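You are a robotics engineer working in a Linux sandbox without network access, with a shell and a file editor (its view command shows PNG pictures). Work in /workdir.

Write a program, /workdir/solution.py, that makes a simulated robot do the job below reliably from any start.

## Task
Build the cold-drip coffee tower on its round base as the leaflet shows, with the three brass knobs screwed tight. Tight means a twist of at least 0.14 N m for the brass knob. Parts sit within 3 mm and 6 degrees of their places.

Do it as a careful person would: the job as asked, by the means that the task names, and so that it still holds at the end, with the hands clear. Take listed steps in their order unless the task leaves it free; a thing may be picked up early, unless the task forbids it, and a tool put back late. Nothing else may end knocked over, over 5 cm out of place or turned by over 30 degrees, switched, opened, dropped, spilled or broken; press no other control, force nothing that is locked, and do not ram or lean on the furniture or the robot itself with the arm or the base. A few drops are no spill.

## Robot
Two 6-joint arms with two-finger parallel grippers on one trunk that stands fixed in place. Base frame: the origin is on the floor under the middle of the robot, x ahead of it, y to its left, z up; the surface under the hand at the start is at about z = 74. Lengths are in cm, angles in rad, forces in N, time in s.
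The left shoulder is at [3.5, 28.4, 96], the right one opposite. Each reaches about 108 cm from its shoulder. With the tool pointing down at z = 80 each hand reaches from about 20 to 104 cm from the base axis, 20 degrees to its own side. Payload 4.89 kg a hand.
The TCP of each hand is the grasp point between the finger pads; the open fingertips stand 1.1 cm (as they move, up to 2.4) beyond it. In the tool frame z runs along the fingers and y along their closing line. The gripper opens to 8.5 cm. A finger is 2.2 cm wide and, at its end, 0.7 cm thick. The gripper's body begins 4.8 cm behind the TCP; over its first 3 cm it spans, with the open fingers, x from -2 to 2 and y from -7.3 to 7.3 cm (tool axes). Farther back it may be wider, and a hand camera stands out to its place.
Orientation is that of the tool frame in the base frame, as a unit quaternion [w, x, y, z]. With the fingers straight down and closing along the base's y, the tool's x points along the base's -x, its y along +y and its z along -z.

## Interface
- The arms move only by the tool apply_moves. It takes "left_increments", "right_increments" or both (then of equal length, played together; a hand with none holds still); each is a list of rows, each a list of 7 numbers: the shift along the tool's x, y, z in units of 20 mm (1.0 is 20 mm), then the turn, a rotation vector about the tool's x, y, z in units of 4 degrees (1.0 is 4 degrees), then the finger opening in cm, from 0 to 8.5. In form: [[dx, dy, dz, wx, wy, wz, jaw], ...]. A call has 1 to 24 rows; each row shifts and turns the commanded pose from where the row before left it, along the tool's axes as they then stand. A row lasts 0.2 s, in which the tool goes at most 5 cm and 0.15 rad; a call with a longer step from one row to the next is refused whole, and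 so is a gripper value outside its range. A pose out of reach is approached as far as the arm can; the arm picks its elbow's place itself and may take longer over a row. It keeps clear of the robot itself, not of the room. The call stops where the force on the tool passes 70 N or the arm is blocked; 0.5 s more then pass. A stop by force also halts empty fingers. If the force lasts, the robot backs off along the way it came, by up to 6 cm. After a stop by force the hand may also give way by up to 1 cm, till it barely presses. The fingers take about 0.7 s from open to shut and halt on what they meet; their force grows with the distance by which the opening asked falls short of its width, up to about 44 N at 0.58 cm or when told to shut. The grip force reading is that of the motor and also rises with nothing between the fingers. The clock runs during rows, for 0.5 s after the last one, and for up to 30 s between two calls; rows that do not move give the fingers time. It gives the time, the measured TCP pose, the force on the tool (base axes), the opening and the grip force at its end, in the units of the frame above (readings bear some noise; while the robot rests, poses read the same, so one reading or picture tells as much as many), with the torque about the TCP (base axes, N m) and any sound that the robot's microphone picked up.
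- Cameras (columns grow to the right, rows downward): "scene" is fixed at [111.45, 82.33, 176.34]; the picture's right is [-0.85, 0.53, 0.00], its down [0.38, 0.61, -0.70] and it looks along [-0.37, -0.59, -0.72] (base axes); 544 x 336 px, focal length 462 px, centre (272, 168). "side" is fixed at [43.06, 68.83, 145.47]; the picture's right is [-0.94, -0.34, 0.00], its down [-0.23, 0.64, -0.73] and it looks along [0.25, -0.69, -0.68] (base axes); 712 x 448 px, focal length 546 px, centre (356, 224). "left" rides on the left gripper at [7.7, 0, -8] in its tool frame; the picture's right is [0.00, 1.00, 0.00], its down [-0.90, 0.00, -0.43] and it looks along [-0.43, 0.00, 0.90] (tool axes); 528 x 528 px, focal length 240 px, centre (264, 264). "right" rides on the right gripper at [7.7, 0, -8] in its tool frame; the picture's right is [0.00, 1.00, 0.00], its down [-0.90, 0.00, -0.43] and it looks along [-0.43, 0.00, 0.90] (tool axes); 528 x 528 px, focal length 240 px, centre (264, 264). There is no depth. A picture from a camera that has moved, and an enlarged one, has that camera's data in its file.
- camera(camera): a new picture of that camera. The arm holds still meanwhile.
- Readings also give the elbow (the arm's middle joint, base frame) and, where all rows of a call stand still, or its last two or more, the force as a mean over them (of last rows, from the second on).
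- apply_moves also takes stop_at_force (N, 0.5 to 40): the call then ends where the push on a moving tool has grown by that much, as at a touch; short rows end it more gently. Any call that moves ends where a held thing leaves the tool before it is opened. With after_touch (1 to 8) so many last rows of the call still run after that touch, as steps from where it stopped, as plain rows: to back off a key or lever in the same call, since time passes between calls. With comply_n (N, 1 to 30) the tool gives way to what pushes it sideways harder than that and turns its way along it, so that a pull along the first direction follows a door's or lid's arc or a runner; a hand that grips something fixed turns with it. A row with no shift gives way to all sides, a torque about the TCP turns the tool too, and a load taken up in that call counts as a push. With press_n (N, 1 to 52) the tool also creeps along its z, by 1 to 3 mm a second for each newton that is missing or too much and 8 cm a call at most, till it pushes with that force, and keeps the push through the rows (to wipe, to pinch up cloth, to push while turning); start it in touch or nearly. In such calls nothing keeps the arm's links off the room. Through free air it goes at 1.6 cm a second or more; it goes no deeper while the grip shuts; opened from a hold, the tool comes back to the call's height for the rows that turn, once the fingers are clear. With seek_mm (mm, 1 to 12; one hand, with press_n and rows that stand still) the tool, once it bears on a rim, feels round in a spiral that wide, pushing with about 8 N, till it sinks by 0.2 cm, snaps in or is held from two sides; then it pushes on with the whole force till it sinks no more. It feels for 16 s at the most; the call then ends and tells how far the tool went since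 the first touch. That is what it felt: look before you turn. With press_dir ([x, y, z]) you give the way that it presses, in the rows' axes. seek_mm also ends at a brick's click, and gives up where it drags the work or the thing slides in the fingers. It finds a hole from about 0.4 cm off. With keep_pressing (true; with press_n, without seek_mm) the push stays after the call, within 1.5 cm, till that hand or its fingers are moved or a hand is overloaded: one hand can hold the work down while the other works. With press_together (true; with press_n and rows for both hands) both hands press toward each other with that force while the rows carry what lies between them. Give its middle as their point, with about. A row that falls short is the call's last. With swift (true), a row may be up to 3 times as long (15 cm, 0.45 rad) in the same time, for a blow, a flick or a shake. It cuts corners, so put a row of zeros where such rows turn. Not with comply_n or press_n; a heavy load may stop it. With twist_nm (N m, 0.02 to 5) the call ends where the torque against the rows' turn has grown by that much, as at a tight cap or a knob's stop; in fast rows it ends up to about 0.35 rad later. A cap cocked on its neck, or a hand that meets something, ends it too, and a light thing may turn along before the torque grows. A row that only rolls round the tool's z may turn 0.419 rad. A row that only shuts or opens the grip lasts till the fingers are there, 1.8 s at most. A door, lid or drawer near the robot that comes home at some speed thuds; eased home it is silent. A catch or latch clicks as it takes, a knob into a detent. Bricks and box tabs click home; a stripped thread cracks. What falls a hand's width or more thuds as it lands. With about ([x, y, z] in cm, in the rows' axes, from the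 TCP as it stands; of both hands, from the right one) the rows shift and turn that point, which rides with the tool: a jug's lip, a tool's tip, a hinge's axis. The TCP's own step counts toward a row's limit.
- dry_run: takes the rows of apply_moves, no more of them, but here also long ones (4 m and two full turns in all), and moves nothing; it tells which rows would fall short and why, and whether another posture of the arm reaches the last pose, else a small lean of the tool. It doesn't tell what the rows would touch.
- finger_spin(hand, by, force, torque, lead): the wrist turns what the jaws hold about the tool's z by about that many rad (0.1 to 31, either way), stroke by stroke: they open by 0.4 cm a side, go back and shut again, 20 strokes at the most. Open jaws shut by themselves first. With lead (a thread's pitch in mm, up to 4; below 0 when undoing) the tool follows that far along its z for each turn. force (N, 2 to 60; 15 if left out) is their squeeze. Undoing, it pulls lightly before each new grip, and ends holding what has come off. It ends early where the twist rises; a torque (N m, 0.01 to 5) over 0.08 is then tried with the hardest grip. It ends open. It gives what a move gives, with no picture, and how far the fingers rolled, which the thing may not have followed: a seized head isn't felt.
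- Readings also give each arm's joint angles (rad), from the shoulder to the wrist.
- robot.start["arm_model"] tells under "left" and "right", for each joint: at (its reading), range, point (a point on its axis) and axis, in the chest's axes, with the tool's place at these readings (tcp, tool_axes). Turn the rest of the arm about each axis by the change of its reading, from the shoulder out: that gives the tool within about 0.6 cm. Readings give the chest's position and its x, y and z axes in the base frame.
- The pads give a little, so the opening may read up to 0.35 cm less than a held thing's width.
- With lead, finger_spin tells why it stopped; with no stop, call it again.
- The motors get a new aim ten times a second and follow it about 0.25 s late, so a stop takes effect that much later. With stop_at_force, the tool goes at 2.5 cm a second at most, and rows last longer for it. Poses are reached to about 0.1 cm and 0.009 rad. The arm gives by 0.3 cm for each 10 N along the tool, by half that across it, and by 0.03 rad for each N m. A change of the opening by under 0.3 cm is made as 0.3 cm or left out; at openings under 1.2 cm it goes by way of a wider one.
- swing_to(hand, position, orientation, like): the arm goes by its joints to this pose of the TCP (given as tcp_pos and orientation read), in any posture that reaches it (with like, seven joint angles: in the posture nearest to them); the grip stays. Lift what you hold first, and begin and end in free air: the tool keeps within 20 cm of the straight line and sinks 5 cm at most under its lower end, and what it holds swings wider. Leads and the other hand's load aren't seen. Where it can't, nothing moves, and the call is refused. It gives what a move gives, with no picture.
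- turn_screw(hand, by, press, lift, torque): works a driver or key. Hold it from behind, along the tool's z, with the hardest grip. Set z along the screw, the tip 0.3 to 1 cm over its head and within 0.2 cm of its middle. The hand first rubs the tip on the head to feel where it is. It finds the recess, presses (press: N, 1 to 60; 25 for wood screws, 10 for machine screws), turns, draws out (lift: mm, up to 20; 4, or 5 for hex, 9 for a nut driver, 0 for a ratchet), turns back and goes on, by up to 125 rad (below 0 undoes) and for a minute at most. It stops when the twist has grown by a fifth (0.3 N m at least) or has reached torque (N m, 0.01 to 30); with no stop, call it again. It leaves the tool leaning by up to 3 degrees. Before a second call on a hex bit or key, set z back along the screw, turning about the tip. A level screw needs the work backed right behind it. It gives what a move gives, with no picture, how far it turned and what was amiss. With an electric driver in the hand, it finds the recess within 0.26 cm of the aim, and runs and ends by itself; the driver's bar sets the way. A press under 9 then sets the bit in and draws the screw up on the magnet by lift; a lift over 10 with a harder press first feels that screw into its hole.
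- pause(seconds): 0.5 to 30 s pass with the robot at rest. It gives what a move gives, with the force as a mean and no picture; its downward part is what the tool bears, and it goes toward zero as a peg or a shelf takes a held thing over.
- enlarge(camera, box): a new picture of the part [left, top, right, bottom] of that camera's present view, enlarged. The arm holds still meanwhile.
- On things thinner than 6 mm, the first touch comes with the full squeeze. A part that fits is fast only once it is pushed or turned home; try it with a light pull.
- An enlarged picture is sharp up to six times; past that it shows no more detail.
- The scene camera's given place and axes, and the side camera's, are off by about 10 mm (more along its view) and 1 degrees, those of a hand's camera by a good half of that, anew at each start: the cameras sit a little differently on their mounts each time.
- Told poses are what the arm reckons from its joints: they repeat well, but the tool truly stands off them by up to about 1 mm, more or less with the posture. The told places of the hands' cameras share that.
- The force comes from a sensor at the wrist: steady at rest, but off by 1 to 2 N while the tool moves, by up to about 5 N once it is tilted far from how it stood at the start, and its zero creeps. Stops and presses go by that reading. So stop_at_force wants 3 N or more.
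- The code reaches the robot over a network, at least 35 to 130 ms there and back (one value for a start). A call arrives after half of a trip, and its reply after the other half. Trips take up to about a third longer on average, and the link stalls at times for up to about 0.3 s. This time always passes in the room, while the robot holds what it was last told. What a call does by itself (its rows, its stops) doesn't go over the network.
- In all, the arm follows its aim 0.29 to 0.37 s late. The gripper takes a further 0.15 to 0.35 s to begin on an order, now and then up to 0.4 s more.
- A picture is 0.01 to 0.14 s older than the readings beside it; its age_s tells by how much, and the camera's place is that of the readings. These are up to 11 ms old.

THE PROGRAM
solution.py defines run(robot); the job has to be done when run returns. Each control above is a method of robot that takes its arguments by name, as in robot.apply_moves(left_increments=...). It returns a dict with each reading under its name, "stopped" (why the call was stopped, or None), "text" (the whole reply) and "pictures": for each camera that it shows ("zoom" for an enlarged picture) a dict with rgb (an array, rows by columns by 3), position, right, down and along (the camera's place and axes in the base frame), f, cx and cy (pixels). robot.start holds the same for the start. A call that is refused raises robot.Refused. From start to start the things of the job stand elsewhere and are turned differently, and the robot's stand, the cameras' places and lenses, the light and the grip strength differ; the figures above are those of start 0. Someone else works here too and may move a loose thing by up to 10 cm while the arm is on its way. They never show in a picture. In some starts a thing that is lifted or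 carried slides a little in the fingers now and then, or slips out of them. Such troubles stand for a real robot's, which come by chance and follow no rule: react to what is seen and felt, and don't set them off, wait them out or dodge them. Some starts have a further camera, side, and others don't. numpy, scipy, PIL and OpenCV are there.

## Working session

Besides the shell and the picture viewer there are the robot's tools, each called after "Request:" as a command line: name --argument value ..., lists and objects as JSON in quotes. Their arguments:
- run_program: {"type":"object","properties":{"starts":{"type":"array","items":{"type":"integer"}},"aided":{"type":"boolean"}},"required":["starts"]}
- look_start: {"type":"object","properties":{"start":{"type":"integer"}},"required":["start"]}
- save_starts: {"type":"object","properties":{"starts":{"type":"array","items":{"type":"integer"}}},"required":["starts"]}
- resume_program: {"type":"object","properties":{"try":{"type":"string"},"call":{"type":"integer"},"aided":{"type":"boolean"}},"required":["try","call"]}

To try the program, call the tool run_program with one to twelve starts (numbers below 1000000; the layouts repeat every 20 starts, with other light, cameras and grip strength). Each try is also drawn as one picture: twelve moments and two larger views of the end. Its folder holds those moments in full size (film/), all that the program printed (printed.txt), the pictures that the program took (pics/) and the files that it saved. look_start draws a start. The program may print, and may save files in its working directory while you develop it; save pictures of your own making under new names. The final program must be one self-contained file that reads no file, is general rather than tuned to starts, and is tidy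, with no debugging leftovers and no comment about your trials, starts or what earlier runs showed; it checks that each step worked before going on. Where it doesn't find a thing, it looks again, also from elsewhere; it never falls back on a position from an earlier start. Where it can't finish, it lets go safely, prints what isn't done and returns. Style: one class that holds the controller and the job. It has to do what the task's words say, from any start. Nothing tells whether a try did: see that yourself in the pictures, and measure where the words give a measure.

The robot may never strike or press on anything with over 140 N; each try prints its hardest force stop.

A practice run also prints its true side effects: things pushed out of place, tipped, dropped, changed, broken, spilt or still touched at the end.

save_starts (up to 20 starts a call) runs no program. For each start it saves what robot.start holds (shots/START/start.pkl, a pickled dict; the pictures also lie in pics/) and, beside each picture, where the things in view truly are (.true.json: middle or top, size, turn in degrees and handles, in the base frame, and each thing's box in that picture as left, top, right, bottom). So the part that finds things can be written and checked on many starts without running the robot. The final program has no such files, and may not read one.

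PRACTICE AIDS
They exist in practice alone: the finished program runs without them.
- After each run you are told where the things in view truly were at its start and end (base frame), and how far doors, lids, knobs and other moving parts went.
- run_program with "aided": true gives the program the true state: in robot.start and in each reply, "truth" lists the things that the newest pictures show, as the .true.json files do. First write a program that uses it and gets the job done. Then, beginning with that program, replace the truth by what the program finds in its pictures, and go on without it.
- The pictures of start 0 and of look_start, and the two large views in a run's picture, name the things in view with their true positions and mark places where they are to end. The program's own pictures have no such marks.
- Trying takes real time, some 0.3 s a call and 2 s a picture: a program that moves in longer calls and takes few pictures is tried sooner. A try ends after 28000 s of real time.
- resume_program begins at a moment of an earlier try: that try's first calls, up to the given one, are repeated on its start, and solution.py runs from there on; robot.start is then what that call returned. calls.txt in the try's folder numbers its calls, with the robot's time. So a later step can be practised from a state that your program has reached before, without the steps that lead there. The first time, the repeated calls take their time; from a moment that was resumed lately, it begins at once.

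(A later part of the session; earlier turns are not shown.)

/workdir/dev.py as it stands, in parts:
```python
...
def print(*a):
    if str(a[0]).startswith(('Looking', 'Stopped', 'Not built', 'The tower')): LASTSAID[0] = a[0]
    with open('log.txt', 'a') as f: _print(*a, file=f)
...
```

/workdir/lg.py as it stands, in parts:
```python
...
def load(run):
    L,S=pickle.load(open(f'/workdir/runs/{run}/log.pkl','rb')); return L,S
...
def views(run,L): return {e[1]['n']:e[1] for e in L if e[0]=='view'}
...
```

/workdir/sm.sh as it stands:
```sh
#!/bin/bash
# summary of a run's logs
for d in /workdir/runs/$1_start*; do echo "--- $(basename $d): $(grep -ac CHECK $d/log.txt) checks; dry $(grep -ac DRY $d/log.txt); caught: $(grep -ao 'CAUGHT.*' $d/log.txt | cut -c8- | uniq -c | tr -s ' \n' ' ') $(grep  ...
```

Request:
run_program --starts '[427,428,429,430,431,432,433,434,435,436,439,441]'

```text
start 427: the program ran to its end; ended at 1434 s after 812 calls; force stops 0; side effects: none; picture: runs/030_start427/film.png
truly, at the start (base frame, cm): tower base middle [74.4, 3.6, 75.2], turned -96.0 degrees; long post middle [63.8, 31.2, 83.2], turned -99.0 degrees; long post middle [62.8, 25.3, 83.2], turned -99.0 degrees; long post middle [61.9, 19.4, 83.2], turned -99.0 degrees; short post middle [57.9, 32.2, 82.4], turned -99.0 degrees; short post middle [56.9, 26.3, 82.4], turned -99.0 degrees; short post middle [55.9, 20.4, 82.4], turned -99.0 degrees; middle shelf middle [87.5, 27.0, 76.3], turned -44.0 degrees; top shelf middle [80.7, -36.8, 75.6], turned 152.0 degrees; cork coaster middle [94.4, 19.1, 74.6], turned 152.0 degrees; drip carafe middle [54.0, -22.8, 77.6], turned -168.0 degrees; funnel lid middle [56.7, -12.0, 74.9], turned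 66.0 degrees; brew cylinder middle [56.8, -2.8, 78.3], turned -24.0 degrees; coffee basket middle [55.8, -32.0, 77.3], turned 14.0 degrees; shower disk middle [63.2, -40.5, 74.8], turned 48.0 degrees; water flask middle [64.0, -23.2, 79.0], turned -8.0 degrees
truly, at the end (base frame, cm): tower base middle [74.4, 3.6, 75.2], turned -96.0 degrees; long post middle [70.8, -1.4, 82.6], turned -126.0 degrees; long post middle [71.9, 9.3, 82.6], turned -156.0 degrees; long post middle [80.6, 3.0, 82.6], turned -97.0 degrees; short post middle [78.1, 8.6, 95.7], turned -130.0 degrees; short post middle [77.0, -2.1, 95.7], turned -70.0 degrees; short post middle [68.3, 4.2, 95.7], turned -10.0 degrees; middle shelf middle [74.4, 3.6, 89.6], turned -36.0 degrees; top shelf middle [74.4, 3.6, 100.5], turned -156.0 degrees; cork coaster middle [74.4, 3.6, 76.6], turned 166.0 degrees; drip carafe middle [74.5, 3.5, 80.8], turned 166.0 degrees; funnel lid middle [74.6, 3.5, 84.7], turned 41.0 degrees; brew cylinder middle [74.5, 3.6, 91.0], turned -29.0 degrees; coffee basket middle [74.5, 3.5, 93.1], turned 28.0 degrees; shower disk middle [74.5, 3.5, 96.6], turned 62.0 degrees; water flask middle [74.5, 3.6, 104.0], turned -14.0 degrees

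start 428: the program ran to its end; ended at 1652 s after 928 calls; force stops 0; side effects: none; picture: runs/030_start428/film.png
truly, at the start (base frame, cm): tower base middle [76.6, -5.2, 75.2], turned -94.0 degrees; long post middle [70.9, 31.8, 83.2], turned -72.0 degrees; long post middle [72.8, 26.1, 83.2], turned -72.0 degrees; long post middle [74.6, 20.4, 83.2], turned -72.0 degrees; short post middle [65.2, 29.9, 82.4], turned -72.0 degrees; short post middle [67.1, 24.2, 82.4], turned -72.0 degrees; short post middle [68.9, 18.5, 82.4], turned -72.0 degrees; middle shelf middle [90.8, 15.6, 76.1], turned 48.0 degrees; top shelf middle [78.5, -34.2, 76.1], turned -63.0 degrees; cork coaster middle [88.3, 10.2, 74.6], turned -175.0 degrees; drip carafe middle [63.1, -18.6, 77.6], turned -102.0 degrees; funnel lid middle [51.9, -37.4, 74.9], turned 133.0 degrees; brew cylinder middle [61.8, -26.6, 78.3], turned -14.0 degrees; coffee basket middle [53.6, -17.2, 77.3], turned -165.0 degrees; shower disk middle [59.5, -51.4, 74.8], turned 139.0 degrees; water flask middle [60.7, -37.6, 79.0], turned 179.0 degrees
truly, at the end (base frame, cm): tower base middle [76.6, -5.2, 75.2], turned -94.0 degrees; long post middle [82.7, -5.6, 82.6], turned -95.0 degrees; long post middle [73.1, -10.3, 82.6], turned -34.0 degrees; long post middle [73.9, 0.4, 82.6], turned -64.0 degrees; short post middle [80.0, 0.0, 95.7], turned -128.0 degrees; short post middle [79.3, -10.7, 95.7], turned -68.0 degrees; short post middle [70.4, -4.7, 95.7], turned -8.0 degrees; middle shelf middle [76.6, -5.2, 89.6], turned 26.0 degrees; top shelf middle [76.6, -5.2, 100.5], turned -34.0 degrees; cork coaster middle [76.7, -5.1, 76.6], turned -178.0 degrees; drip carafe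 middle [76.6, -5.1, 80.8], turned -126.0 degrees; funnel lid middle [76.6, -5.1, 84.7], turned 106.0 degrees; brew cylinder middle [76.6, -5.2, 91.0], turned -20.0 degrees; coffee basket middle [76.5, -5.2, 93.1], turned -150.0 degrees; water flask middle [76.5, -5.1, 104.0], turned -165.0 degrees; valve stem middle [76.5, -5.1, 105.9], turned -84.0 degrees

start 429: the program ran to its end; ended at 1563 s after 891 calls; force stops 0; side effects: none; picture: runs/030_start429/film.png
truly, at the start (base frame, cm): tower base middle [68.4, 7.6, 75.2], turned -92.0 degrees; long post middle [63.3, 37.6, 83.2], turned -93.0 degrees; long post middle [62.9, 31.6, 83.2], turned -93.0 degrees; long post middle [62.6, 25.6, 83.2], turned -93.0 degrees; short post middle [57.3, 38.0, 82.4], turned -93.0 degrees; short post middle [56.9, 32.0, 82.4], turned -93.0 degrees; short post middle [56.6, 26.0, 82.4], turned -93.0 degrees; middle shelf middle [76.6, 43.4, 74.7], turned -91.0 degrees; top shelf middle [85.7, -20.9, 76.3], turned 81.0 degrees; cork coaster middle [87.2, -6.9, 74.6], turned 0.0 degrees; drip carafe middle [67.8, -8.1, 77.6], turned -83.0 degrees; funnel lid middle [53.6, -15.0, 74.9], turned -127.0 degrees; brew cylinder middle [57.6, -45.4, 78.3], turned 9.0 degrees; coffee basket middle [66.1, -40.1, 77.3], turned -18.0 degrees; shower disk middle [51.1, -26.3, 74.8], turned 172.0 degrees; water flask middle [59.4, -25.9, 79.0], turned -28.0 degrees
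truly, at the end (base frame, cm): tower base middle [68.4, 7.6, 75.2], turned -92.0 degrees; long post middle [74.6, 7.3, 82.6], turned -92.0 degrees; long post middle [65.0, 2.4, 82.6], turned -124.0 degrees; long post middle [65.5, 13.1, 82.6], turned -63.0 degrees; short post middle [71.2, 2.0, 95.7], turned -156.0 degrees; short post middle [62.2, 7.9, 95.7], turned -7.0 degrees; short post middle [71.7, 12.8, 95.7], turned -37.0 degrees; middle shelf middle [68.4, 7.6, 89.6], turned -93.0 degrees; top shelf middle [68.4, 7.6, 100.5], turned 87.0 degrees; cork coaster middle [68.3, 7.6, 76.6], turned -22.0 degrees; drip carafe middle [68.4, 7.6, 80.8], turned -85.0 degrees; funnel lid middle [68.4, 7.6, 84.7], turned 165.0 degrees; brew cylinder middle [68.4, 7.6, 91.0], turned 24.0 degrees; coffee basket middle [68.3, 7.6, 93.1], turned -2.0 degrees; shower disk middle [68.4, 7.7, 96.6], turned 168.0 degrees; water flask middle [68.4, 7.6, 104.0], turned -30.0 degrees

start 430: the program ran to its end; ended at 1469 s after 829 calls; force stops 0; side effects: none; picture: runs/030_start430/film.png
truly, at the start (base frame, cm): tower base middle [61.1, -7.7, 75.2], turned -80.0 degrees; long post middle [56.2, 23.8, 83.2], turned -99.0 degrees; long post middle [55.3, 17.9, 83.2], turned -99.0 degrees; long post middle [54.4, 11.9, 83.2], turned -99.0 degrees; short post middle [50.3, 24.7, 82.4], turned -99.0 degrees; short post middle [49.4, 18.8, 82.4], turned -99.0 degrees; short post middle [48.5, 12.8, 82.4], turned -99.0 degrees; middle shelf middle [74.7, 13.6, 75.9], turned -168.0 degrees; top shelf middle [80.3, -27.1, 76.3], turned -72.0 degrees; cork coaster middle [82.7, -7.4, 74.6], turned -153.0 degrees; drip carafe middle [57.6,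 -25.4, 77.6], turned -81.0 degrees; funnel lid middle [48.9, -24.0, 74.9], turned 99.0 degrees; brew cylinder middle [66.7, -33.7, 78.3], turned -82.0 degrees; coffee basket middle [74.6, -44.0, 77.3], turned 110.0 degrees; shower disk middle [49.9, -43.5, 74.8], turned -155.0 degrees; water flask middle [61.6, -62.9, 79.0], turned 36.0 degrees
truly, at the end (base frame, cm): tower base middle [61.1, -7.7, 75.2], turned -80.0 degrees; long post middle [59.0, -13.5, 82.6], turned -111.0 degrees; long post middle [57.1, -2.9, 82.6], turned -51.0 degrees; long post middle [67.2, -6.6, 82.6], turned 12.0 degrees; short post middle [65.0, -12.4, 95.7], turned -144.0 degrees; short post middle [55.0, -8.7, 95.7], turned 6.0 degrees; short post middle [63.2, -1.9, 95.7], turned -24.0 degrees; middle shelf middle [61.1, -7.7, 89.6], turned 160.0 degrees; top shelf middle [61.1, -7.7, 100.5], turned -20.0 degrees; cork coaster middle [61.1, -7.7, 76.6], turned -163.0 degrees; drip carafe middle [61.0, -7.7, 80.8], turned 11.0 degrees; funnel lid middle [61.0, -7.7, 84.7], turned 109.0 degrees; brew cylinder middle [61.0, -7.7, 91.0], turned -53.0 degrees; coffee basket middle [61.1, -7.7, 93.1], turned 140.0 degrees; shower disk middle [61.1, -7.8, 96.6], turned -125.0 degrees; water flask middle [61.1, -7.7, 104.0], turned 86.0 degrees

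start 431: the program ran to its end; ended at 2114 s after 1402 calls; force stops 1, the hardest at 70 N; side effects: none; picture: runs/030_start431/film.png
truly, at the start (base frame, cm): tower base middle [68.8, -0.2, 75.2], turned 94.0 degrees; long post middle [53.9, 27.6, 83.2], turned -83.0 degrees; long post middle [54.6, 21.6, 83.2], turned -83.0 degrees; long post middle [55.3, 15.6, 83.2], turned -83.0 degrees; short post middle [48.0, 26.9, 82.4], turned -83.0 degrees; short post middle [48.7, 20.9, 82.4], turned -83.0 degrees; short post middle [49.4, 14.9, 82.4], turned -83.0 degrees; middle shelf middle [76.2, 30.5, 76.0], turned -90.0 degrees; top shelf middle [87.0, -27.9, 75.9], turned 163.0 degrees; cork coaster middle [85.9, 17.3, 74.6], turned 109.0 degrees; drip carafe middle [71.2, -13.9, 77.6], turned -175.0 degrees; funnel lid middle [51.0, -20.4, 74.9], turned 166.0 degrees; brew cylinder middle [72.7, -51.8, 78.3], turned -71.0 degrees; coffee basket middle [55.3, -10.2, 77.3], turned -43.0 degrees; shower disk middle [63.4, -45.3, 74.8], turned 51.0 degrees; water flask middle [61.7, -30.2, 79.0], turned 79.0 degrees
truly, at the end (base frame, cm): tower base middle [68.8, -0.2, 75.2], turned 94.0 degrees; long post middle [75.9, -13.9, 75.0], turned -108.0 degrees; long post middle [64.1, -2.4, 82.9], turned 6.0 degrees; long post middle [74.8, 1.2, 77.4], turned 145.0 degrees; short post middle [92.7, -10.2, 80.1], turned 67.0 degrees; short post middle [89.8, -20.4, 77.6], turned 70.0 degrees; short post middle [91.1, -18.5, 88.1], turned 78.0 degrees; middle shelf middle [85.0, -13.4, 82.0], turned -112.0 degrees; top shelf middle [95.9, -18.4, 82.0], turned -110.0 degrees; cork coaster middle [68.8, -0.3, 76.6], turned 112.0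 degrees; drip carafe middle [69.8, -0.9, 80.8], turned -167.0 degrees; funnel lid middle [69.8, -1.0, 84.7], turned -173.0 degrees; brew cylinder middle [86.9, -14.1, 81.8], turned 87.0 degrees; coffee basket middle [92.3, -15.7, 80.8], turned -86.0 degrees; shower disk middle [82.0, -11.8, 75.3], turned 21.0 degrees; water flask middle [61.7, -30.2, 79.0], turned 79.0 degrees
ended: last

start 432: the program ran to its end; ended at 1713 s after 872 calls; force stops 0; side effects: none; picture: runs/030_start432/film.png
truly, at the start (base frame, cm): tower base middle [68.5, -3.8, 75.2], turned -93.0 degrees; long post middle [59.8, 31.3, 83.2], turned -98.0 degrees; long post middle [59.0, 25.3, 83.2], turned -98.0 degrees; long post middle [58.2, 19.4, 83.2], turned -98.0 degrees; short post middle [53.9, 32.1, 82.4], turned -98.0 degrees; short post middle [53.1, 26.1, 82.4], turned -98.0 degrees; short post middle [52.2, 20.2, 82.4], turned -98.0 degrees; middle shelf middle [81.7, 16.1, 76.1], turned -2.0 degrees; top shelf middle [73.5, -28.3, 76.3], turned -31.0 degrees; cork coaster middle [85.5, -2.3, 74.6], turned -16.0 degrees; drip carafe middle [84.8, -11.6, 77.6], turned 168.0 degrees; funnel lid middle [50.7, -14.8, 74.9], turned 91.0 degrees; brew cylinder middle [56.4, -25.2, 78.3], turned 171.0 degrees; coffee basket middle [60.7, -43.1, 77.3], turned 35.0 degrees; shower disk middle [52.5, -35.0, 74.8], turned -101.0 degrees; water flask middle [69.2, -47.3, 79.0], turned -22.0 degrees
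truly, at the end (base frame, cm): tower base middle [68.5, -3.8, 75.2], turned -93.0 degrees; long post middle [74.6, -4.1, 82.6], turned -95.0 degrees; long post middle [65.1, -9.0, 82.6], turned -123.0 degrees; long post middle [65.7, 1.7, 82.6], turned -63.0 degrees; short post middle [71.3, -9.3, 95.7], turned -158.0 degrees; short post middle [62.3, -3.4, 95.7], turned -7.0 degrees; short post middle [71.9, 1.4, 95.7], turned -37.0 degrees; middle shelf middle [68.5, -3.8, 89.6], turned -33.0 degrees; top shelf middle [68.5, -3.8, 100.5], turned -33.0 degrees; cork coaster middle [68.5, -3.8, 76.6], turned -39.0 degrees; drip carafe middle [68.5, -3.9, 80.8], turned 166.0 degrees; funnel lid middle [68.5, -3.9, 84.7], turned 104.0 degrees; brew cylinder middle [68.5, -3.8, 91.0], turned 167.0 degrees; coffee basket middle [68.4, -3.8, 93.1], turned 46.0 degrees; shower disk middle [68.5, -3.8, 96.6], turned -85.0 degrees; water flask middle [68.5, -3.8, 104.0], turned -6.0 degrees
ended: last

start 433: the program ran to its end; ended at 1501 s after 820 calls; force stops 0; side effects: none; picture: runs/030_start433/film.png
truly, at the start (base frame, cm): tower base middle [58.4, 4.1, 75.2], turned -98.0 degrees; long post middle [58.0, 33.7, 83.2], turned -91.0 degrees; long post middle [57.9, 27.7, 83.2], turned -91.0 degrees; long post middle [57.8, 21.7, 83.2], turned -91.0 degrees; short post middle [52.0, 33.8, 82.4], turned -91.0 degrees; short post middle [51.9, 27.8, 82.4], turned -91.0 degrees; short post middle [51.8, 21.8, 82.4], turned -91.0 degrees; middle shelf middle [77.2, 28.1, 76.0], turned 152.0 degrees; top shelf middle [80.0, -13.2, 76.3], turned -94.0 degrees; cork coaster middle [85.3, 5.7, 74.6], turned -28.0 degrees; drip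 carafe middle [59.3, -11.5, 77.6], turned -80.0 degrees; funnel lid middle [45.1, -19.8, 74.9], turned 170.0 degrees; brew cylinder middle [61.8, -30.2, 78.3], turned -117.0 degrees; coffee basket middle [53.5, -22.2, 77.3], turned -65.0 degrees; shower disk middle [50.9, -34.3, 74.8], turned -153.0 degrees; water flask middle [70.0, -36.2, 79.0], turned 5.0 degrees
truly, at the end (base frame, cm): tower base middle [58.4, 4.1, 75.2], turned -98.0 degrees; long post middle [64.5, 3.2, 82.6], turned -98.0 degrees; long post middle [54.6, -0.7, 82.6], turned -39.0 degrees; long post middle [56.1, 9.9, 82.6], turned -69.0 degrees; short post middle [62.3, 9.0, 95.7], turned -132.0 degrees; short post middle [60.7, -1.6, 95.7], turned -72.0 degrees; short post middle [52.3, 5.0, 95.7], turned -12.0 degrees; middle shelf middle [58.4, 4.1, 89.6], turned 142.0 degrees; top shelf middle [58.4, 4.1, 100.5], turned -38.0 degrees; cork coaster middle [58.4, 4.1, 76.6], turned -37.0 degrees; drip carafe middle [58.5, 4.1, 80.8], turned -48.0 degrees; funnel lid middle [58.5, 4.1, 84.7], turned -178.0 degrees; brew cylinder middle [58.5, 4.2, 91.0], turned -85.0 degrees; coffee basket middle [58.4, 4.2, 93.1], turned -54.0 degrees; shower disk middle [58.4, 4.2, 96.6], turned -122.0 degrees; water flask middle [58.5, 4.1, 104.0], turned 36.0 degrees

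start 434: the program ran to its end; ended at 1735 s after 1019 calls; force stops 0; side effects: none; picture: runs/030_start434/film.png
truly, at the start (base frame, cm): tower base middle [67.9, -16.2, 75.2], turned -94.0 degrees; long post middle [56.8, 22.1, 83.2], turned -90.0 degrees; long post middle [56.8, 16.1, 83.2], turned -90.0 degrees; long post middle [56.8, 10.1, 83.2], turned -90.0 degrees; short post middle [50.8, 22.1, 82.4], turned -90.0 degrees; short post middle [50.8, 16.1, 82.4], turned -90.0 degrees; short post middle [50.8, 10.1, 82.4], turned -90.0 degrees; middle shelf middle [75.3, 19.0, 76.3], turned -68.0 degrees; top shelf middle [79.8, -38.7, 75.9], turned -1.0 degrees; cork coaster middle [85.5, -18.1, 74.6], turned -169.0 degrees; drip carafe middle [58.3, -30.8, 77.6], turned 125.0 degrees; funnel lid middle [52.0, -19.8, 74.9], turned 155.0 degrees; brew cylinder middle [70.2, -57.6, 78.3], turned 78.0 degrees; coffee basket middle [49.2, -28.0, 77.3], turned -86.0 degrees; shower disk middle [49.5, -42.7, 74.8], turned -127.0 degrees; water flask middle [62.9, -44.0, 79.0], turned -100.0 degrees
truly, at the end (base frame, cm): tower base middle [67.9, -16.2, 75.2], turned -94.0 degrees; long post middle [74.1, -16.7, 82.6], turned -95.0 degrees; long post middle [64.4, -21.3, 82.6], turned -35.0 degrees; long post middle [65.2, -10.6, 82.6], turned -63.0 degrees; short post middle [71.4, -11.1, 95.7], turned -129.0 degrees; short post middle [70.6, -21.8, 95.7], turned -68.0 degrees; short post middle [61.7, -15.7, 95.7], turned -98.0 degrees; middle shelf middle [67.9, -16.2, 89.6], turned -95.0 degrees; top shelf middle [67.9, -16.2, 100.5], turned -35.0 degrees; cork coaster middle [67.9, -16.2, 76.6], turned -174.0 degrees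; drip carafe middle [67.9, -16.2, 80.8], turned 141.0 degrees; funnel lid middle [67.9, -16.2, 84.7], turned -148.0 degrees; brew cylinder middle [67.9, -16.2, 91.0], turned 93.0 degrees; coffee basket middle [67.8, -16.2, 93.1], turned -90.0 degrees; shower disk middle [67.8, -16.2, 96.6], turned -111.0 degrees; water flask middle [67.8, -16.3, 104.0], turned -85.0 degrees

start 435: the program ran to its end; ended at 1616 s after 911 calls; force stops 0; side effects: none; picture: runs/030_start435/film.png
truly, at the start (base frame, cm): tower base middle [73.2, -0.5, 75.2], turned -96.0 degrees; long post middle [71.3, 31.2, 83.2], turned -115.0 degrees; long post middle [68.8, 25.8, 83.2], turned -115.0 degrees; long post middle [66.3, 20.4, 83.2], turned -115.0 degrees; short post middle [65.9, 33.8, 82.4], turned -115.0 degrees; short post middle [63.4, 28.3, 82.4], turned -115.0 degrees; short post middle [60.9, 22.9, 82.4], turned -115.0 degrees; middle shelf middle [92.3, 24.3, 75.9], turned -81.0 degrees; top shelf middle [91.6, -32.2, 75.6], turned 131.0 degrees; cork coaster middle [96.1, 4.0, 74.6], turned -108.0 degrees; drip carafe middle [69.6, -16.7, 77.6], turned -175.0 degrees; funnel lid middle [56.9, -2.7, 74.9], turned -116.0 degrees; brew cylinder middle [57.1, -38.1, 78.3], turned 54.0 degrees; coffee basket middle [49.0, -24.8, 77.3], turned -38.0 degrees; shower disk middle [53.2, -50.7, 74.8], turned 11.0 degrees; water flask middle [72.0, -41.2, 79.0], turned 137.0 degrees
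truly, at the end (base frame, cm): tower base middle [73.2, -0.5, 75.2], turned -96.0 degrees; long post middle [70.7, 5.2, 82.6], turned 115.0 degrees; long post middle [69.6, -5.5, 82.6], turned 144.0 degrees; long post middle [79.4, -1.1, 82.6], turned -96.0 degrees; short post middle [67.0, 0.2, 95.7], turned 170.0 degrees; short post middle [75.7, -6.2, 95.7], turned 110.0 degrees; short post middle [76.9, 4.5, 95.7], turned -130.0 degrees; middle shelf middle [73.2, -0.5, 89.6], turned -156.0 degrees; top shelf middle [73.2, -0.5, 100.5], turned -156.0 degrees; cork coaster middle [73.2, -0.5, 76.6], turned -114.0 degrees; drip carafe middle [73.3, -0.4, 80.8], turned 179.0 degrees; funnel lid middle [73.3, -0.4, 84.7], turned -121.0 degrees; brew cylinder middle [73.2, -0.5, 91.0], turned 67.0 degrees; coffee basket middle [73.2, -0.5, 93.1], turned -25.0 degrees; water flask middle [73.2, -0.5, 104.0], turned 151.0 degrees; valve stem middle [73.2, -0.5, 105.9], turned -147.0 degrees

start 436: the program ran to its end; ended at 1608 s after 889 calls; force stops 0; side effects: none; picture: runs/030_start436/film.png
truly, at the start (base frame, cm): tower base middle [72.9, 12.0, 75.2], turned -81.0 degrees; long post middle [59.6, 41.5, 83.2], turned -81.0 degrees; long post middle [60.5, 35.6, 83.2], turned -81.0 degrees; long post middle [61.4, 29.7, 83.2], turned -81.0 degrees; short post middle [53.7, 40.6, 82.4], turned -81.0 degrees; short post middle [54.6, 34.7, 82.4], turned -81.0 degrees; short post middle [55.5, 28.8, 82.4], turned -81.0 degrees; middle shelf middle [76.4, 40.6, 76.0], turned 134.0 degrees; top shelf middle [90.3, -7.5, 75.9], turned 8.0 degrees; cork coaster middle [86.6, 23.8, 74.6], turned 67.0 degrees; drip carafe middle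 [73.8, -6.4, 77.6], turned -85.0 degrees; funnel lid middle [63.9, -3.2, 74.9], turned -173.0 degrees; brew cylinder middle [57.3, 14.0, 78.3], turned -165.0 degrees; coffee basket middle [63.2, -15.4, 77.3], turned 107.0 degrees; shower disk middle [70.0, -28.3, 74.8], turned -72.0 degrees; water flask middle [83.9, -31.0, 79.0], turned 140.0 degrees
truly, at the end (base frame, cm): tower base middle [72.9, 12.0, 75.2], turned -81.0 degrees; long post middle [70.6, 6.2, 82.6], turned -111.0 degrees; long post middle [69.0, 16.8, 82.6], turned -52.0 degrees; long post middle [79.0, 12.9, 82.6], turned 10.0 degrees; short post middle [76.7, 7.1, 95.7], turned -56.0 degrees; short post middle [66.8, 11.1, 95.7], turned 4.0 degrees; short post middle [75.2, 17.8, 95.7], turned -25.0 degrees; middle shelf middle [72.9, 12.0, 89.6], turned 98.0 degrees; top shelf middle [72.9, 12.0, 100.5], turned 98.0 degrees; cork coaster middle [72.8, 12.0, 76.6], turned 56.0 degrees; drip carafe middle [72.9, 12.0, 80.8], turned -77.0 degrees; funnel lid middle [72.9, 12.0, 84.7], turned 176.0 degrees; brew cylinder middle [73.0, 12.0, 91.0], turned -136.0 degrees; coffee basket middle [73.0, 12.0, 93.1], turned 116.0 degrees; shower disk middle [73.0, 12.1, 96.6], turned -5.0 degrees; water flask middle [72.8, 12.0, 104.0], turned 168.0 degrees

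start 439: the program ran to its end; ended at 1421 s after 784 calls; force stops 0; side effects: none; picture: runs/030_start439/film.png
truly, at the start (base frame, cm): tower base middle [67.1, 0.1, 75.2], turned -101.0 degrees; long post middle [64.3, 34.4, 83.2], turned -81.0 degrees; long post middle [65.2, 28.5, 83.2], turned -81.0 degrees; long post middle [66.1, 22.5, 83.2], turned -81.0 degrees; short post middle [58.3, 33.4, 82.4], turned -81.0 degrees; short post middle [59.3, 27.5, 82.4], turned -81.0 degrees; short post middle [60.2, 21.6, 82.4], turned -81.0 degrees; middle shelf middle [86.1, 25.7, 76.0], turned -174.0 degrees; top shelf middle [75.6, -25.2, 76.3], turned 37.0 degrees; cork coaster middle [85.2, -5.5, 74.6], turned 68.0 degrees; drip carafe middle [83.9, 5.6, 77.6], turned 76.0 degrees; funnel lid middle [59.2, -17.0, 74.9], turned -18.0 degrees; brew cylinder middle [49.4, -24.5, 78.3], turned 60.0 degrees; coffee basket middle [51.9, -12.9, 77.3], turned -8.0 degrees; shower disk middle [52.8, -47.1, 74.8], turned 145.0 degrees; water flask middle [48.6, -33.9, 79.0], turned 44.0 degrees
truly, at the end (base frame, cm): tower base middle [67.1, 0.1, 75.2], turned -101.0 degrees; long post middle [73.2, -1.1, 82.6], turned -101.0 degrees; long post middle [63.0, -4.6, 82.6], turned -41.0 degrees; long post middle [65.0, 5.9, 82.6], turned -69.0 degrees; short post middle [71.1, 4.8, 95.7], turned -45.0 degrees; short post middle [69.1, -5.8, 95.7], turned -75.0 degrees; short post middle [61.0, 1.2, 95.7], turned -15.0 degrees; middle shelf middle [67.1, 0.1, 89.6], turned 139.0 degrees; top shelf middle [67.1, 0.1, 100.5], turned 79.0 degrees; cork coaster middle [67.1, 0.0, 76.6], turned 58.0 degrees; drip carafe middle [67.1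, 0.0, 80.8], turned 66.0 degrees; funnel lid middle [67.1, 0.1, 84.7], turned 12.0 degrees; brew cylinder middle [67.0, 0.0, 91.0], turned 50.0 degrees; coffee basket middle [67.0, 0.0, 93.1], turned 1.0 degrees; shower disk middle [67.0, 0.0, 96.6], turned 175.0 degrees; water flask middle [67.1, 0.1, 104.0], turned 73.0 degrees

start 441: the program ran to its end; ended at 1669 s after 932 calls; force stops 0; side effects: none; picture: runs/030_start441/film.png
truly, at the start (base frame, cm): tower base middle [66.4, -1.9, 75.2], turned -103.0 degrees; long post middle [63.7, 31.9, 83.2], turned -102.0 degrees; long post middle [62.4, 26.1, 83.2], turned -102.0 degrees; long post middle [61.2, 20.2, 83.2], turned -102.0 degrees; short post middle [57.8, 33.2, 82.4], turned -102.0 degrees; short post middle [56.6, 27.3, 82.4], turned -102.0 degrees; short post middle [55.3, 21.5, 82.4], turned -102.0 degrees; middle shelf middle [76.2, 26.2, 76.3], turned -105.0 degrees; top shelf middle [75.2, -30.1, 76.0], turned -104.0 degrees; cork coaster middle [83.5, 6.0, 74.6], turned -46.0 degrees; drip carafe middle [51.9, -2.8, 77.6], turned -94.0 degrees; funnel lid middle [45.3, -11.2, 74.9], turned 49.0 degrees; brew cylinder middle [52.3, -24.9, 78.3], turned 99.0 degrees; coffee basket middle [43.0, -23.5, 77.3], turned -117.0 degrees; shower disk middle [62.3, -40.9, 74.8], turned 44.0 degrees; water flask middle [47.6, -33.0, 79.0], turned 163.0 degrees
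truly, at the end (base frame, cm): tower base middle [66.4, -1.9, 75.2], turned -103.0 degrees; long post middle [72.4, -3.3, 82.6], turned -105.0 degrees; long post middle [64.6, 4.1, 82.6], turned -163.0 degrees; long post middle [62.2, -6.4, 82.6], turned -134.0 degrees; short post middle [60.4, -0.4, 95.7], turned 163.0 degrees; short post middle [70.7, 2.6, 95.7], turned -138.0 degrees; short post middle [68.1, -7.8, 95.7], turned -78.0 degrees; middle shelf middle [66.4, -1.9, 89.6], turned -104.0 degrees; top shelf middle [66.4, -1.9, 100.5], turned -44.0 degrees; cork coaster middle [66.4, -1.9, 76.6], turned -40.0 degrees; drip carafe middle [66.4, -1.9, 80.8], turned -67.0 degrees; funnel lid middle [66.4, -1.9, 84.7], turned 77.0 degrees; brew cylinder middle [66.4, -1.9, 91.0], turned 105.0 degrees; coffee basket middle [66.4, -2.0, 93.1], turned -91.0 degrees; shower disk middle [66.3, -2.0, 96.6], turned 70.0 degrees; water flask middle [66.5, -1.8, 104.0], turned -172.0 degrees
```

```bash
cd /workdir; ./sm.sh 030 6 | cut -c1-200
```

```text
--- 030_start427: 20 checks; dry 0; caught:  calls 812 real 3908 s cpu 181
--- 030_start428: 20 checks; dry 0; caught:  1 knob  calls 928 real 4365 s cpu 200
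--- 030_start429: 20 checks; dry 0; caught:  1 long post 1 flask lid  calls 891 real 4147 s cpu 221
Looking again: the funnel is not where it was.
--- 030_start430: 20 checks; dry 0; caught:  4 flask lid  calls 829 real 4134 s cpu 219
Looking again: the carafe is not where it was.
--- 030_start431: 16 checks; dry 1; caught:  2 long post  calls 1402 real 6556 s cpu 356
Looking again: the basket slipped out of the fingers.
Looking again: the knob slipped out of the fingers.
Looking again: the knob did not stay where it was put.
Looking again: the left arm fell short of its goal.
Looking again: the left arm was stopped on its way.
ended: last
--- 030_start432: 19 checks; dry 0; caught:  calls 872 real 5410 s cpu 172
Looking again: the basket slipped out of the fingers.
Looking again: the short post slipped out of the fingers.
ended: last
--- 030_start433: 20 checks; dry 0; caught:  3 flask lid  calls 820 real 4271 s cpu 203
Looking again: the carafe slipped out of the fingers.
--- 030_start434: 20 checks; dry 0; caught:  1 brew cylinder  calls 1019 real 4628 s cpu 233
Looking again: the short post slipped out of the fingers.
--- 030_start435: 20 checks; dry 0; caught:  calls 911 real 4155 s cpu 218
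Looking again: the knob slipped out of the fingers.
--- 030_start436: 22 checks; dry 0; caught:  calls 889 real 4453 s cpu 192
   inspect carafe q0.58 mm[ 1.87 -0.91  0.82] lean 1.1 REJECTED
Looking again: the carafe has left its place.
--- 030_start439: 20 checks; dry 0; caught:  1 knob  calls 784 real 3929 s cpu 182
--- 030_start441: 20 checks; dry 0; caught:  1 long post 2 knob 4 flask lid  calls 932 real 4482 s cpu 236
```

```bash
cd /workdir && awk '/knob slipped/{on=1} on' runs/030_start431/log.txt | grep -av "joint\|inspect" | cut -c1-330 | head -60
```

```text
Looking again: the knob slipped out of the fingers.
STOCK at 748 Looking again: the knob slipped out of the fingers.
tower moved [0. 0. 0.]
  SEARCH [759, 762, 765, 768, 771, 774] ['knob']
  NEAR [58.8 11.2 74. ] [780, 784, 788] knob mid[58.7 11.1 75. ] axis[-0.62 -0.79  0.  ] q0.78 cpu 6
  FOUND ['knob mid[58.7 11.1 75. ] axis[-0.62 -0.79  0.  ] q0.78']
  RELOCATE at 788 knob mid[58.7 11.1 75. ] axis[-0.62 -0.79  0.  ] q0.78
  DRAG left 20.3 [ -0. -14. -20.] [-6.17 -7.87 -0.  ]
   #793 apply_ {'stop_at_force': 4.0} z78.67 F[0.7, -1.0, 1.6] gap0.00 stopped in row 13  
   #794 apply_ {'press_n': 5.0} z76.60 F[2.2, 2.2, 5.1] gap0.00  
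  NEAR [52.5  3.2 74. ] [801, 805, 809] knob mid[57.1  7.3 77.3] axis[-0.99 -0.1   0.03] q0.15 cpu 4
Looking again: the knob did not stay where it was put.
STOCK at 809 Looking again: the knob did not stay where it was put.
tower moved [0. 0. 0.]
  SEARCH [819, 822, 825, 828, 831, 834] ['knob']
  NEAR [58.5 10.5 74. ] [840, 844, 848] knob mid[58.3 10.4 75.2] axis[-0.  0.  1.] q0.40 cpu 7
  NEAR [ 97.2 -56.3  74. ] [856, 860] knob mid[ 98.9 -60.2  75. ] axis[-0.89  0.45 -0.  ] q0.15 cpu 2
  NEAR [89.5 54.7 74. ] [866, 870, 874] knob mid[90.  54.5 75. ] axis[-0.99  0.14  0.  ] q0.15 cpu 2
  NEAR [ 68.7  -0.2 101.2] [882, 886, 890] knob mid[ 74.4   1.3 102.2] axis[-0.09  1.    0.01] q0.16 cpu 8
  NEAR [68.8 -0.2 90.2] [895, 899, 903] knob mid[70.3 -7.5 91.1] axis[-0.89 -0.45  0.  ] q0.29 cpu 12
  NEAR [68.7 -0.2 76.3] [907, 911, 915] knob mid[77.  -2.6 78.4] axis[-0.98 -0.18  0.01] q0.25 cpu 12
  FOUND ['knob mid[58.3 10.4 75.2] axis[-0.  0.  1.] q0.40']
== knob #917 t1634 cpu274 left grade 14.8 pick [58.3 10.4 76.7] lean [ 0. -0.] yaw -40 goal [ 74.9   0.2 101.2] axis [-0.  0.  1.] lean [ 0. -0.] yaw -77
      fit knob [920] q0.62 d[ 3.28  5.39 -0.  ] r[-0. -0. -0.]
      fit knob [923] q0.63 d[-0.28  0.49 -0.  ] r[-0. -0. -0.]
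      gap 2.24 F[1.4, -1.0, -0.2]
    SLID hand knob q0.50 mm[-6.5 -0.1 -4.4] r[  0.  -22.3   0. ]
         hand knob q0.38 mm[ 0.2 -0.   0.9] r[-0. -0. -0.]
         hand knob q0.37 mm[-0.4  0.   0.1] r[-0. -0. -0.]
         hand knob q0.35 mm[-0.1  0.  -0.2] r[ 0. -0. -0.]
      over seat 1.02 
    SLID hand knob q0.60 mm[0.8 0.  0.7] r[ -0.  -19.7  -0. ]
    SLID hand knob q0.66 mm[ 3.1 -0.3  3.1] r[-0.   1.2 -0. ]
         hand knob q0.72 mm[ 0.2 -0.1  0.2] r[-0.  0. -0.]
         hand knob q0.66 mm[-0.1 -0.  -0.1] r[0.  0.1 0. ]
         hand knob q0.74 mm[-0.   0.1  0.1] r[ 0. -0.  0.]
      over seat 0.53 
         hand knob q0.69 mm[ 0.1  0.1 -0.1] r[ 0.  -1.8  0. ]
         hand knob q0.73 mm[0.  0.  0.2] r[0. 0. 0.]
         hand knob q0.63 mm[-0.2 -0.1 -0.4] r[0. 0. 0.]
         hand knob q0.67 mm[ 0.2  0.  -0.3] r[ 0. -0.  0.]
      over seat 0.22 
         hand knob q0.65 mm[ 0.2 -0.3 -0.2] r[-0.  0. -0.]
         hand knob q0.69 mm[-0.  -0.   0.2] r[-0.  -0.1 -0. ]
         hand knob q0.63 mm[ 0.1 -0.   0. ] r[-0.  0. -0.]
         hand knob q0.72 mm[-0.3 -0.  -0.2] r[-0. -0. -0.]
   #990 apply_ {'stop_at_force': 5.0} z103.89 F[3.1, -0.7, 0.3] gap2.21 stopped in row 10  
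      over seat 0.26 
         hand knob q0.67 mm[ 0.3  0.  -0. ] r[ 0.  -0.1  0. ]
         hand knob q0.62 mm[-0.1  0.1 -0.3] r[ 0. -0.  0.]
         hand knob q0.68 mm[ 0.2 -0.1  0.1] r[-0. -0. -0.]
         hand knob q0.64 mm[ 0.2 -0.   0.1] r[-0. -0. -0.]
   #1005 apply_ {'stop_at_force': 5.0} z103.91 F[3.5, -1.5, -1.0] gap2.21 stopped in row 11  
      over seat 0.30 
         hand knob q0.63 mm[ 0.3 -0.  -0.1] r[-0.  -0.1 -0. ]
         hand knob q0.68 mm[-0.3 -0.   0.1] r[0. 0. 0.]
         hand knob q0.66 mm[ 0.1  0.1 -0.1] r[ 0. -0.  0.]
         hand knob q0.62 mm[-0.1 -0.  -0.1] r[-0.  -0.1 -0. ]
   #1020 apply_ {'stop_at_force': 5.0} z103.89 F[3.4, -1.0, -0.6] gap2.21 stopped in row 10  
      over seat 0.31 
```

```bash
cd /workdir && awk '/#1020/{on=1} on' runs/030_start431/log.txt | grep -av "joint\|inspect\|   hand knob\|over seat\|stopped in row [0-9]* *$" | cut -c1-420 | head -30; python3 lg.py 030_start431 780 788 840 844 848 920 923; python3 - <<'E'
from off import *
L,S=load('030_start431'); print([n for n in sorted(views('030_start431',L)) if 920<n<1000])
E
```

```text
   #1035 apply_ {'stop_at_force': 5.0} z103.93 F[3.2, -0.5, -0.2] gap2.21 stopped in row 9 ( 
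   #1050 apply_ {'stop_at_force': 5.0} z103.92 F[4.1, -1.3, -0.1] gap2.21 stopped in row 8 ( 
   #1065 apply_ {'stop_at_force': 5.0} z103.92 F[3.8, -0.6, -0.2] gap2.21 stopped in row 8 ( 
   #1080 apply_ {'stop_at_force': 5.0} z103.92 F[4.0, -1.3, 0.4] gap2.21 stopped in row 7 ( 
   #1095 apply_ {'stop_at_force': 5.0} z103.92 F[3.2, -0.3, -0.1] gap2.21 stopped in row 6 ( 
   #1110 apply_ {'stop_at_force': 5.0} z103.94 F[3.1, -1.1, -1.0] gap2.21 stopped in row 6 ( 
   #1125 apply_ {'stop_at_force': 5.0} z103.91 F[4.2, -0.9, -0.7] gap2.21 stopped in row 5 ( 
    SLID hand knob q0.61 mm[-0.7 -0.   0.1] r[-0.  -2.1 -0. ]
   #1140 apply_ {'stop_at_force': 5.0} z103.92 F[4.2, -0.5, -0.9] gap2.21 stopped in row 5 ( 
   #1155 apply_ {'stop_at_force': 5.0} z103.91 F[3.8, -0.5, -1.0] gap2.21 stopped in row 6 ( 
   #1170 apply_ {'stop_at_force': 5.0} z103.90 F[4.4, -1.1, 0.0] gap2.21 stopped in row 6 ( 
   #1185 apply_ {'stop_at_force': 5.0} z103.92 F[4.9, -0.3, -1.5] gap2.21 stopped in row 5 ( 
   #1200 apply_ {'stop_at_force': 5.0} z103.92 F[4.6, -1.1, -0.8] gap2.16 stopped in row 5 ( 
   #1215 apply_ {'stop_at_force': 5.0} z103.91 F[4.5, -0.7, -1.7] gap2.16 stopped in row 6 ( 
   #1230 apply_ {'stop_at_force': 5.0} z103.93 F[4.7, -1.0, -1.1] gap2.16 stopped in row 8 ( 
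   #1245 apply_ {'stop_at_force': 5.0} z103.91 F[4.4, -0.6, -0.3] gap2.16 stopped in row 5 ( 
   #1260 apply_ {'stop_at_force': 5.0} z103.92 F[4.5, -1.3, -0.1] gap2.16 stopped in row 5 ( 
   #1275 apply_ {'stop_at_force': 5.0} z103.90 F[5.4, -1.5, -0.3] gap2.16 stopped in row 6 ( 
   #1290 apply_ {'stop_at_force': 5.0} z103.88 F[5.5, -1.5, -0.2] gap2.16 stopped in row 5 ( 
   #1305 apply_ {'stop_at_force': 5.0} z103.88 F[4.5, -1.4, -0.5] gap2.16 stopped in row 4 ( 
   #1320 apply_ {'stop_at_force': 5.0} z103.86 F[5.3, -0.6, -0.3] gap2.16 stopped in row 4 ( 
   #1335 apply_ {'stop_at_force': 5.0} z103.88 F[5.3, -1.7, -1.2] gap2.16 stopped in row 5 ( 
   #1350 apply_ {'stop_at_force': 5.0} z103.85 F[5.4, -1.0, -1.0] gap2.16 stopped in row 5 ( 
tower moved [0. 0. 0.]
Looking again: the left arm fell short of its goal.
STOCK at 1360 Looking again: the left arm fell short of its goal.
   #1364 apply_ {'stop_at_force': 15.0} z98.52 F[3.5, -1.4, -2.0] gap2.16 stopped in row 9 ( 
Looking again: the left arm was stopped on its way.
STOCK at 1364 Looking again: the left arm was stopped on its way.
Looking again: the left arm was stopped on its way.
[923, 930, 931, 933, 934, 936, 937, 939, 940, 944, 945, 947, 948, 950, 951, 953, 954, 956, 957, 962, 963, 965, 966, 968, 969, 971, 972, 977, 978, 980, 981, 983, 984, 986, 987, 992, 993, 995, 996, 998, 999]
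```

```bash
cd /workdir && python3 lg.py 030_start431 784 844 920 923 930 931 940 945 956 957 992 993
```

```text
(no output)
```

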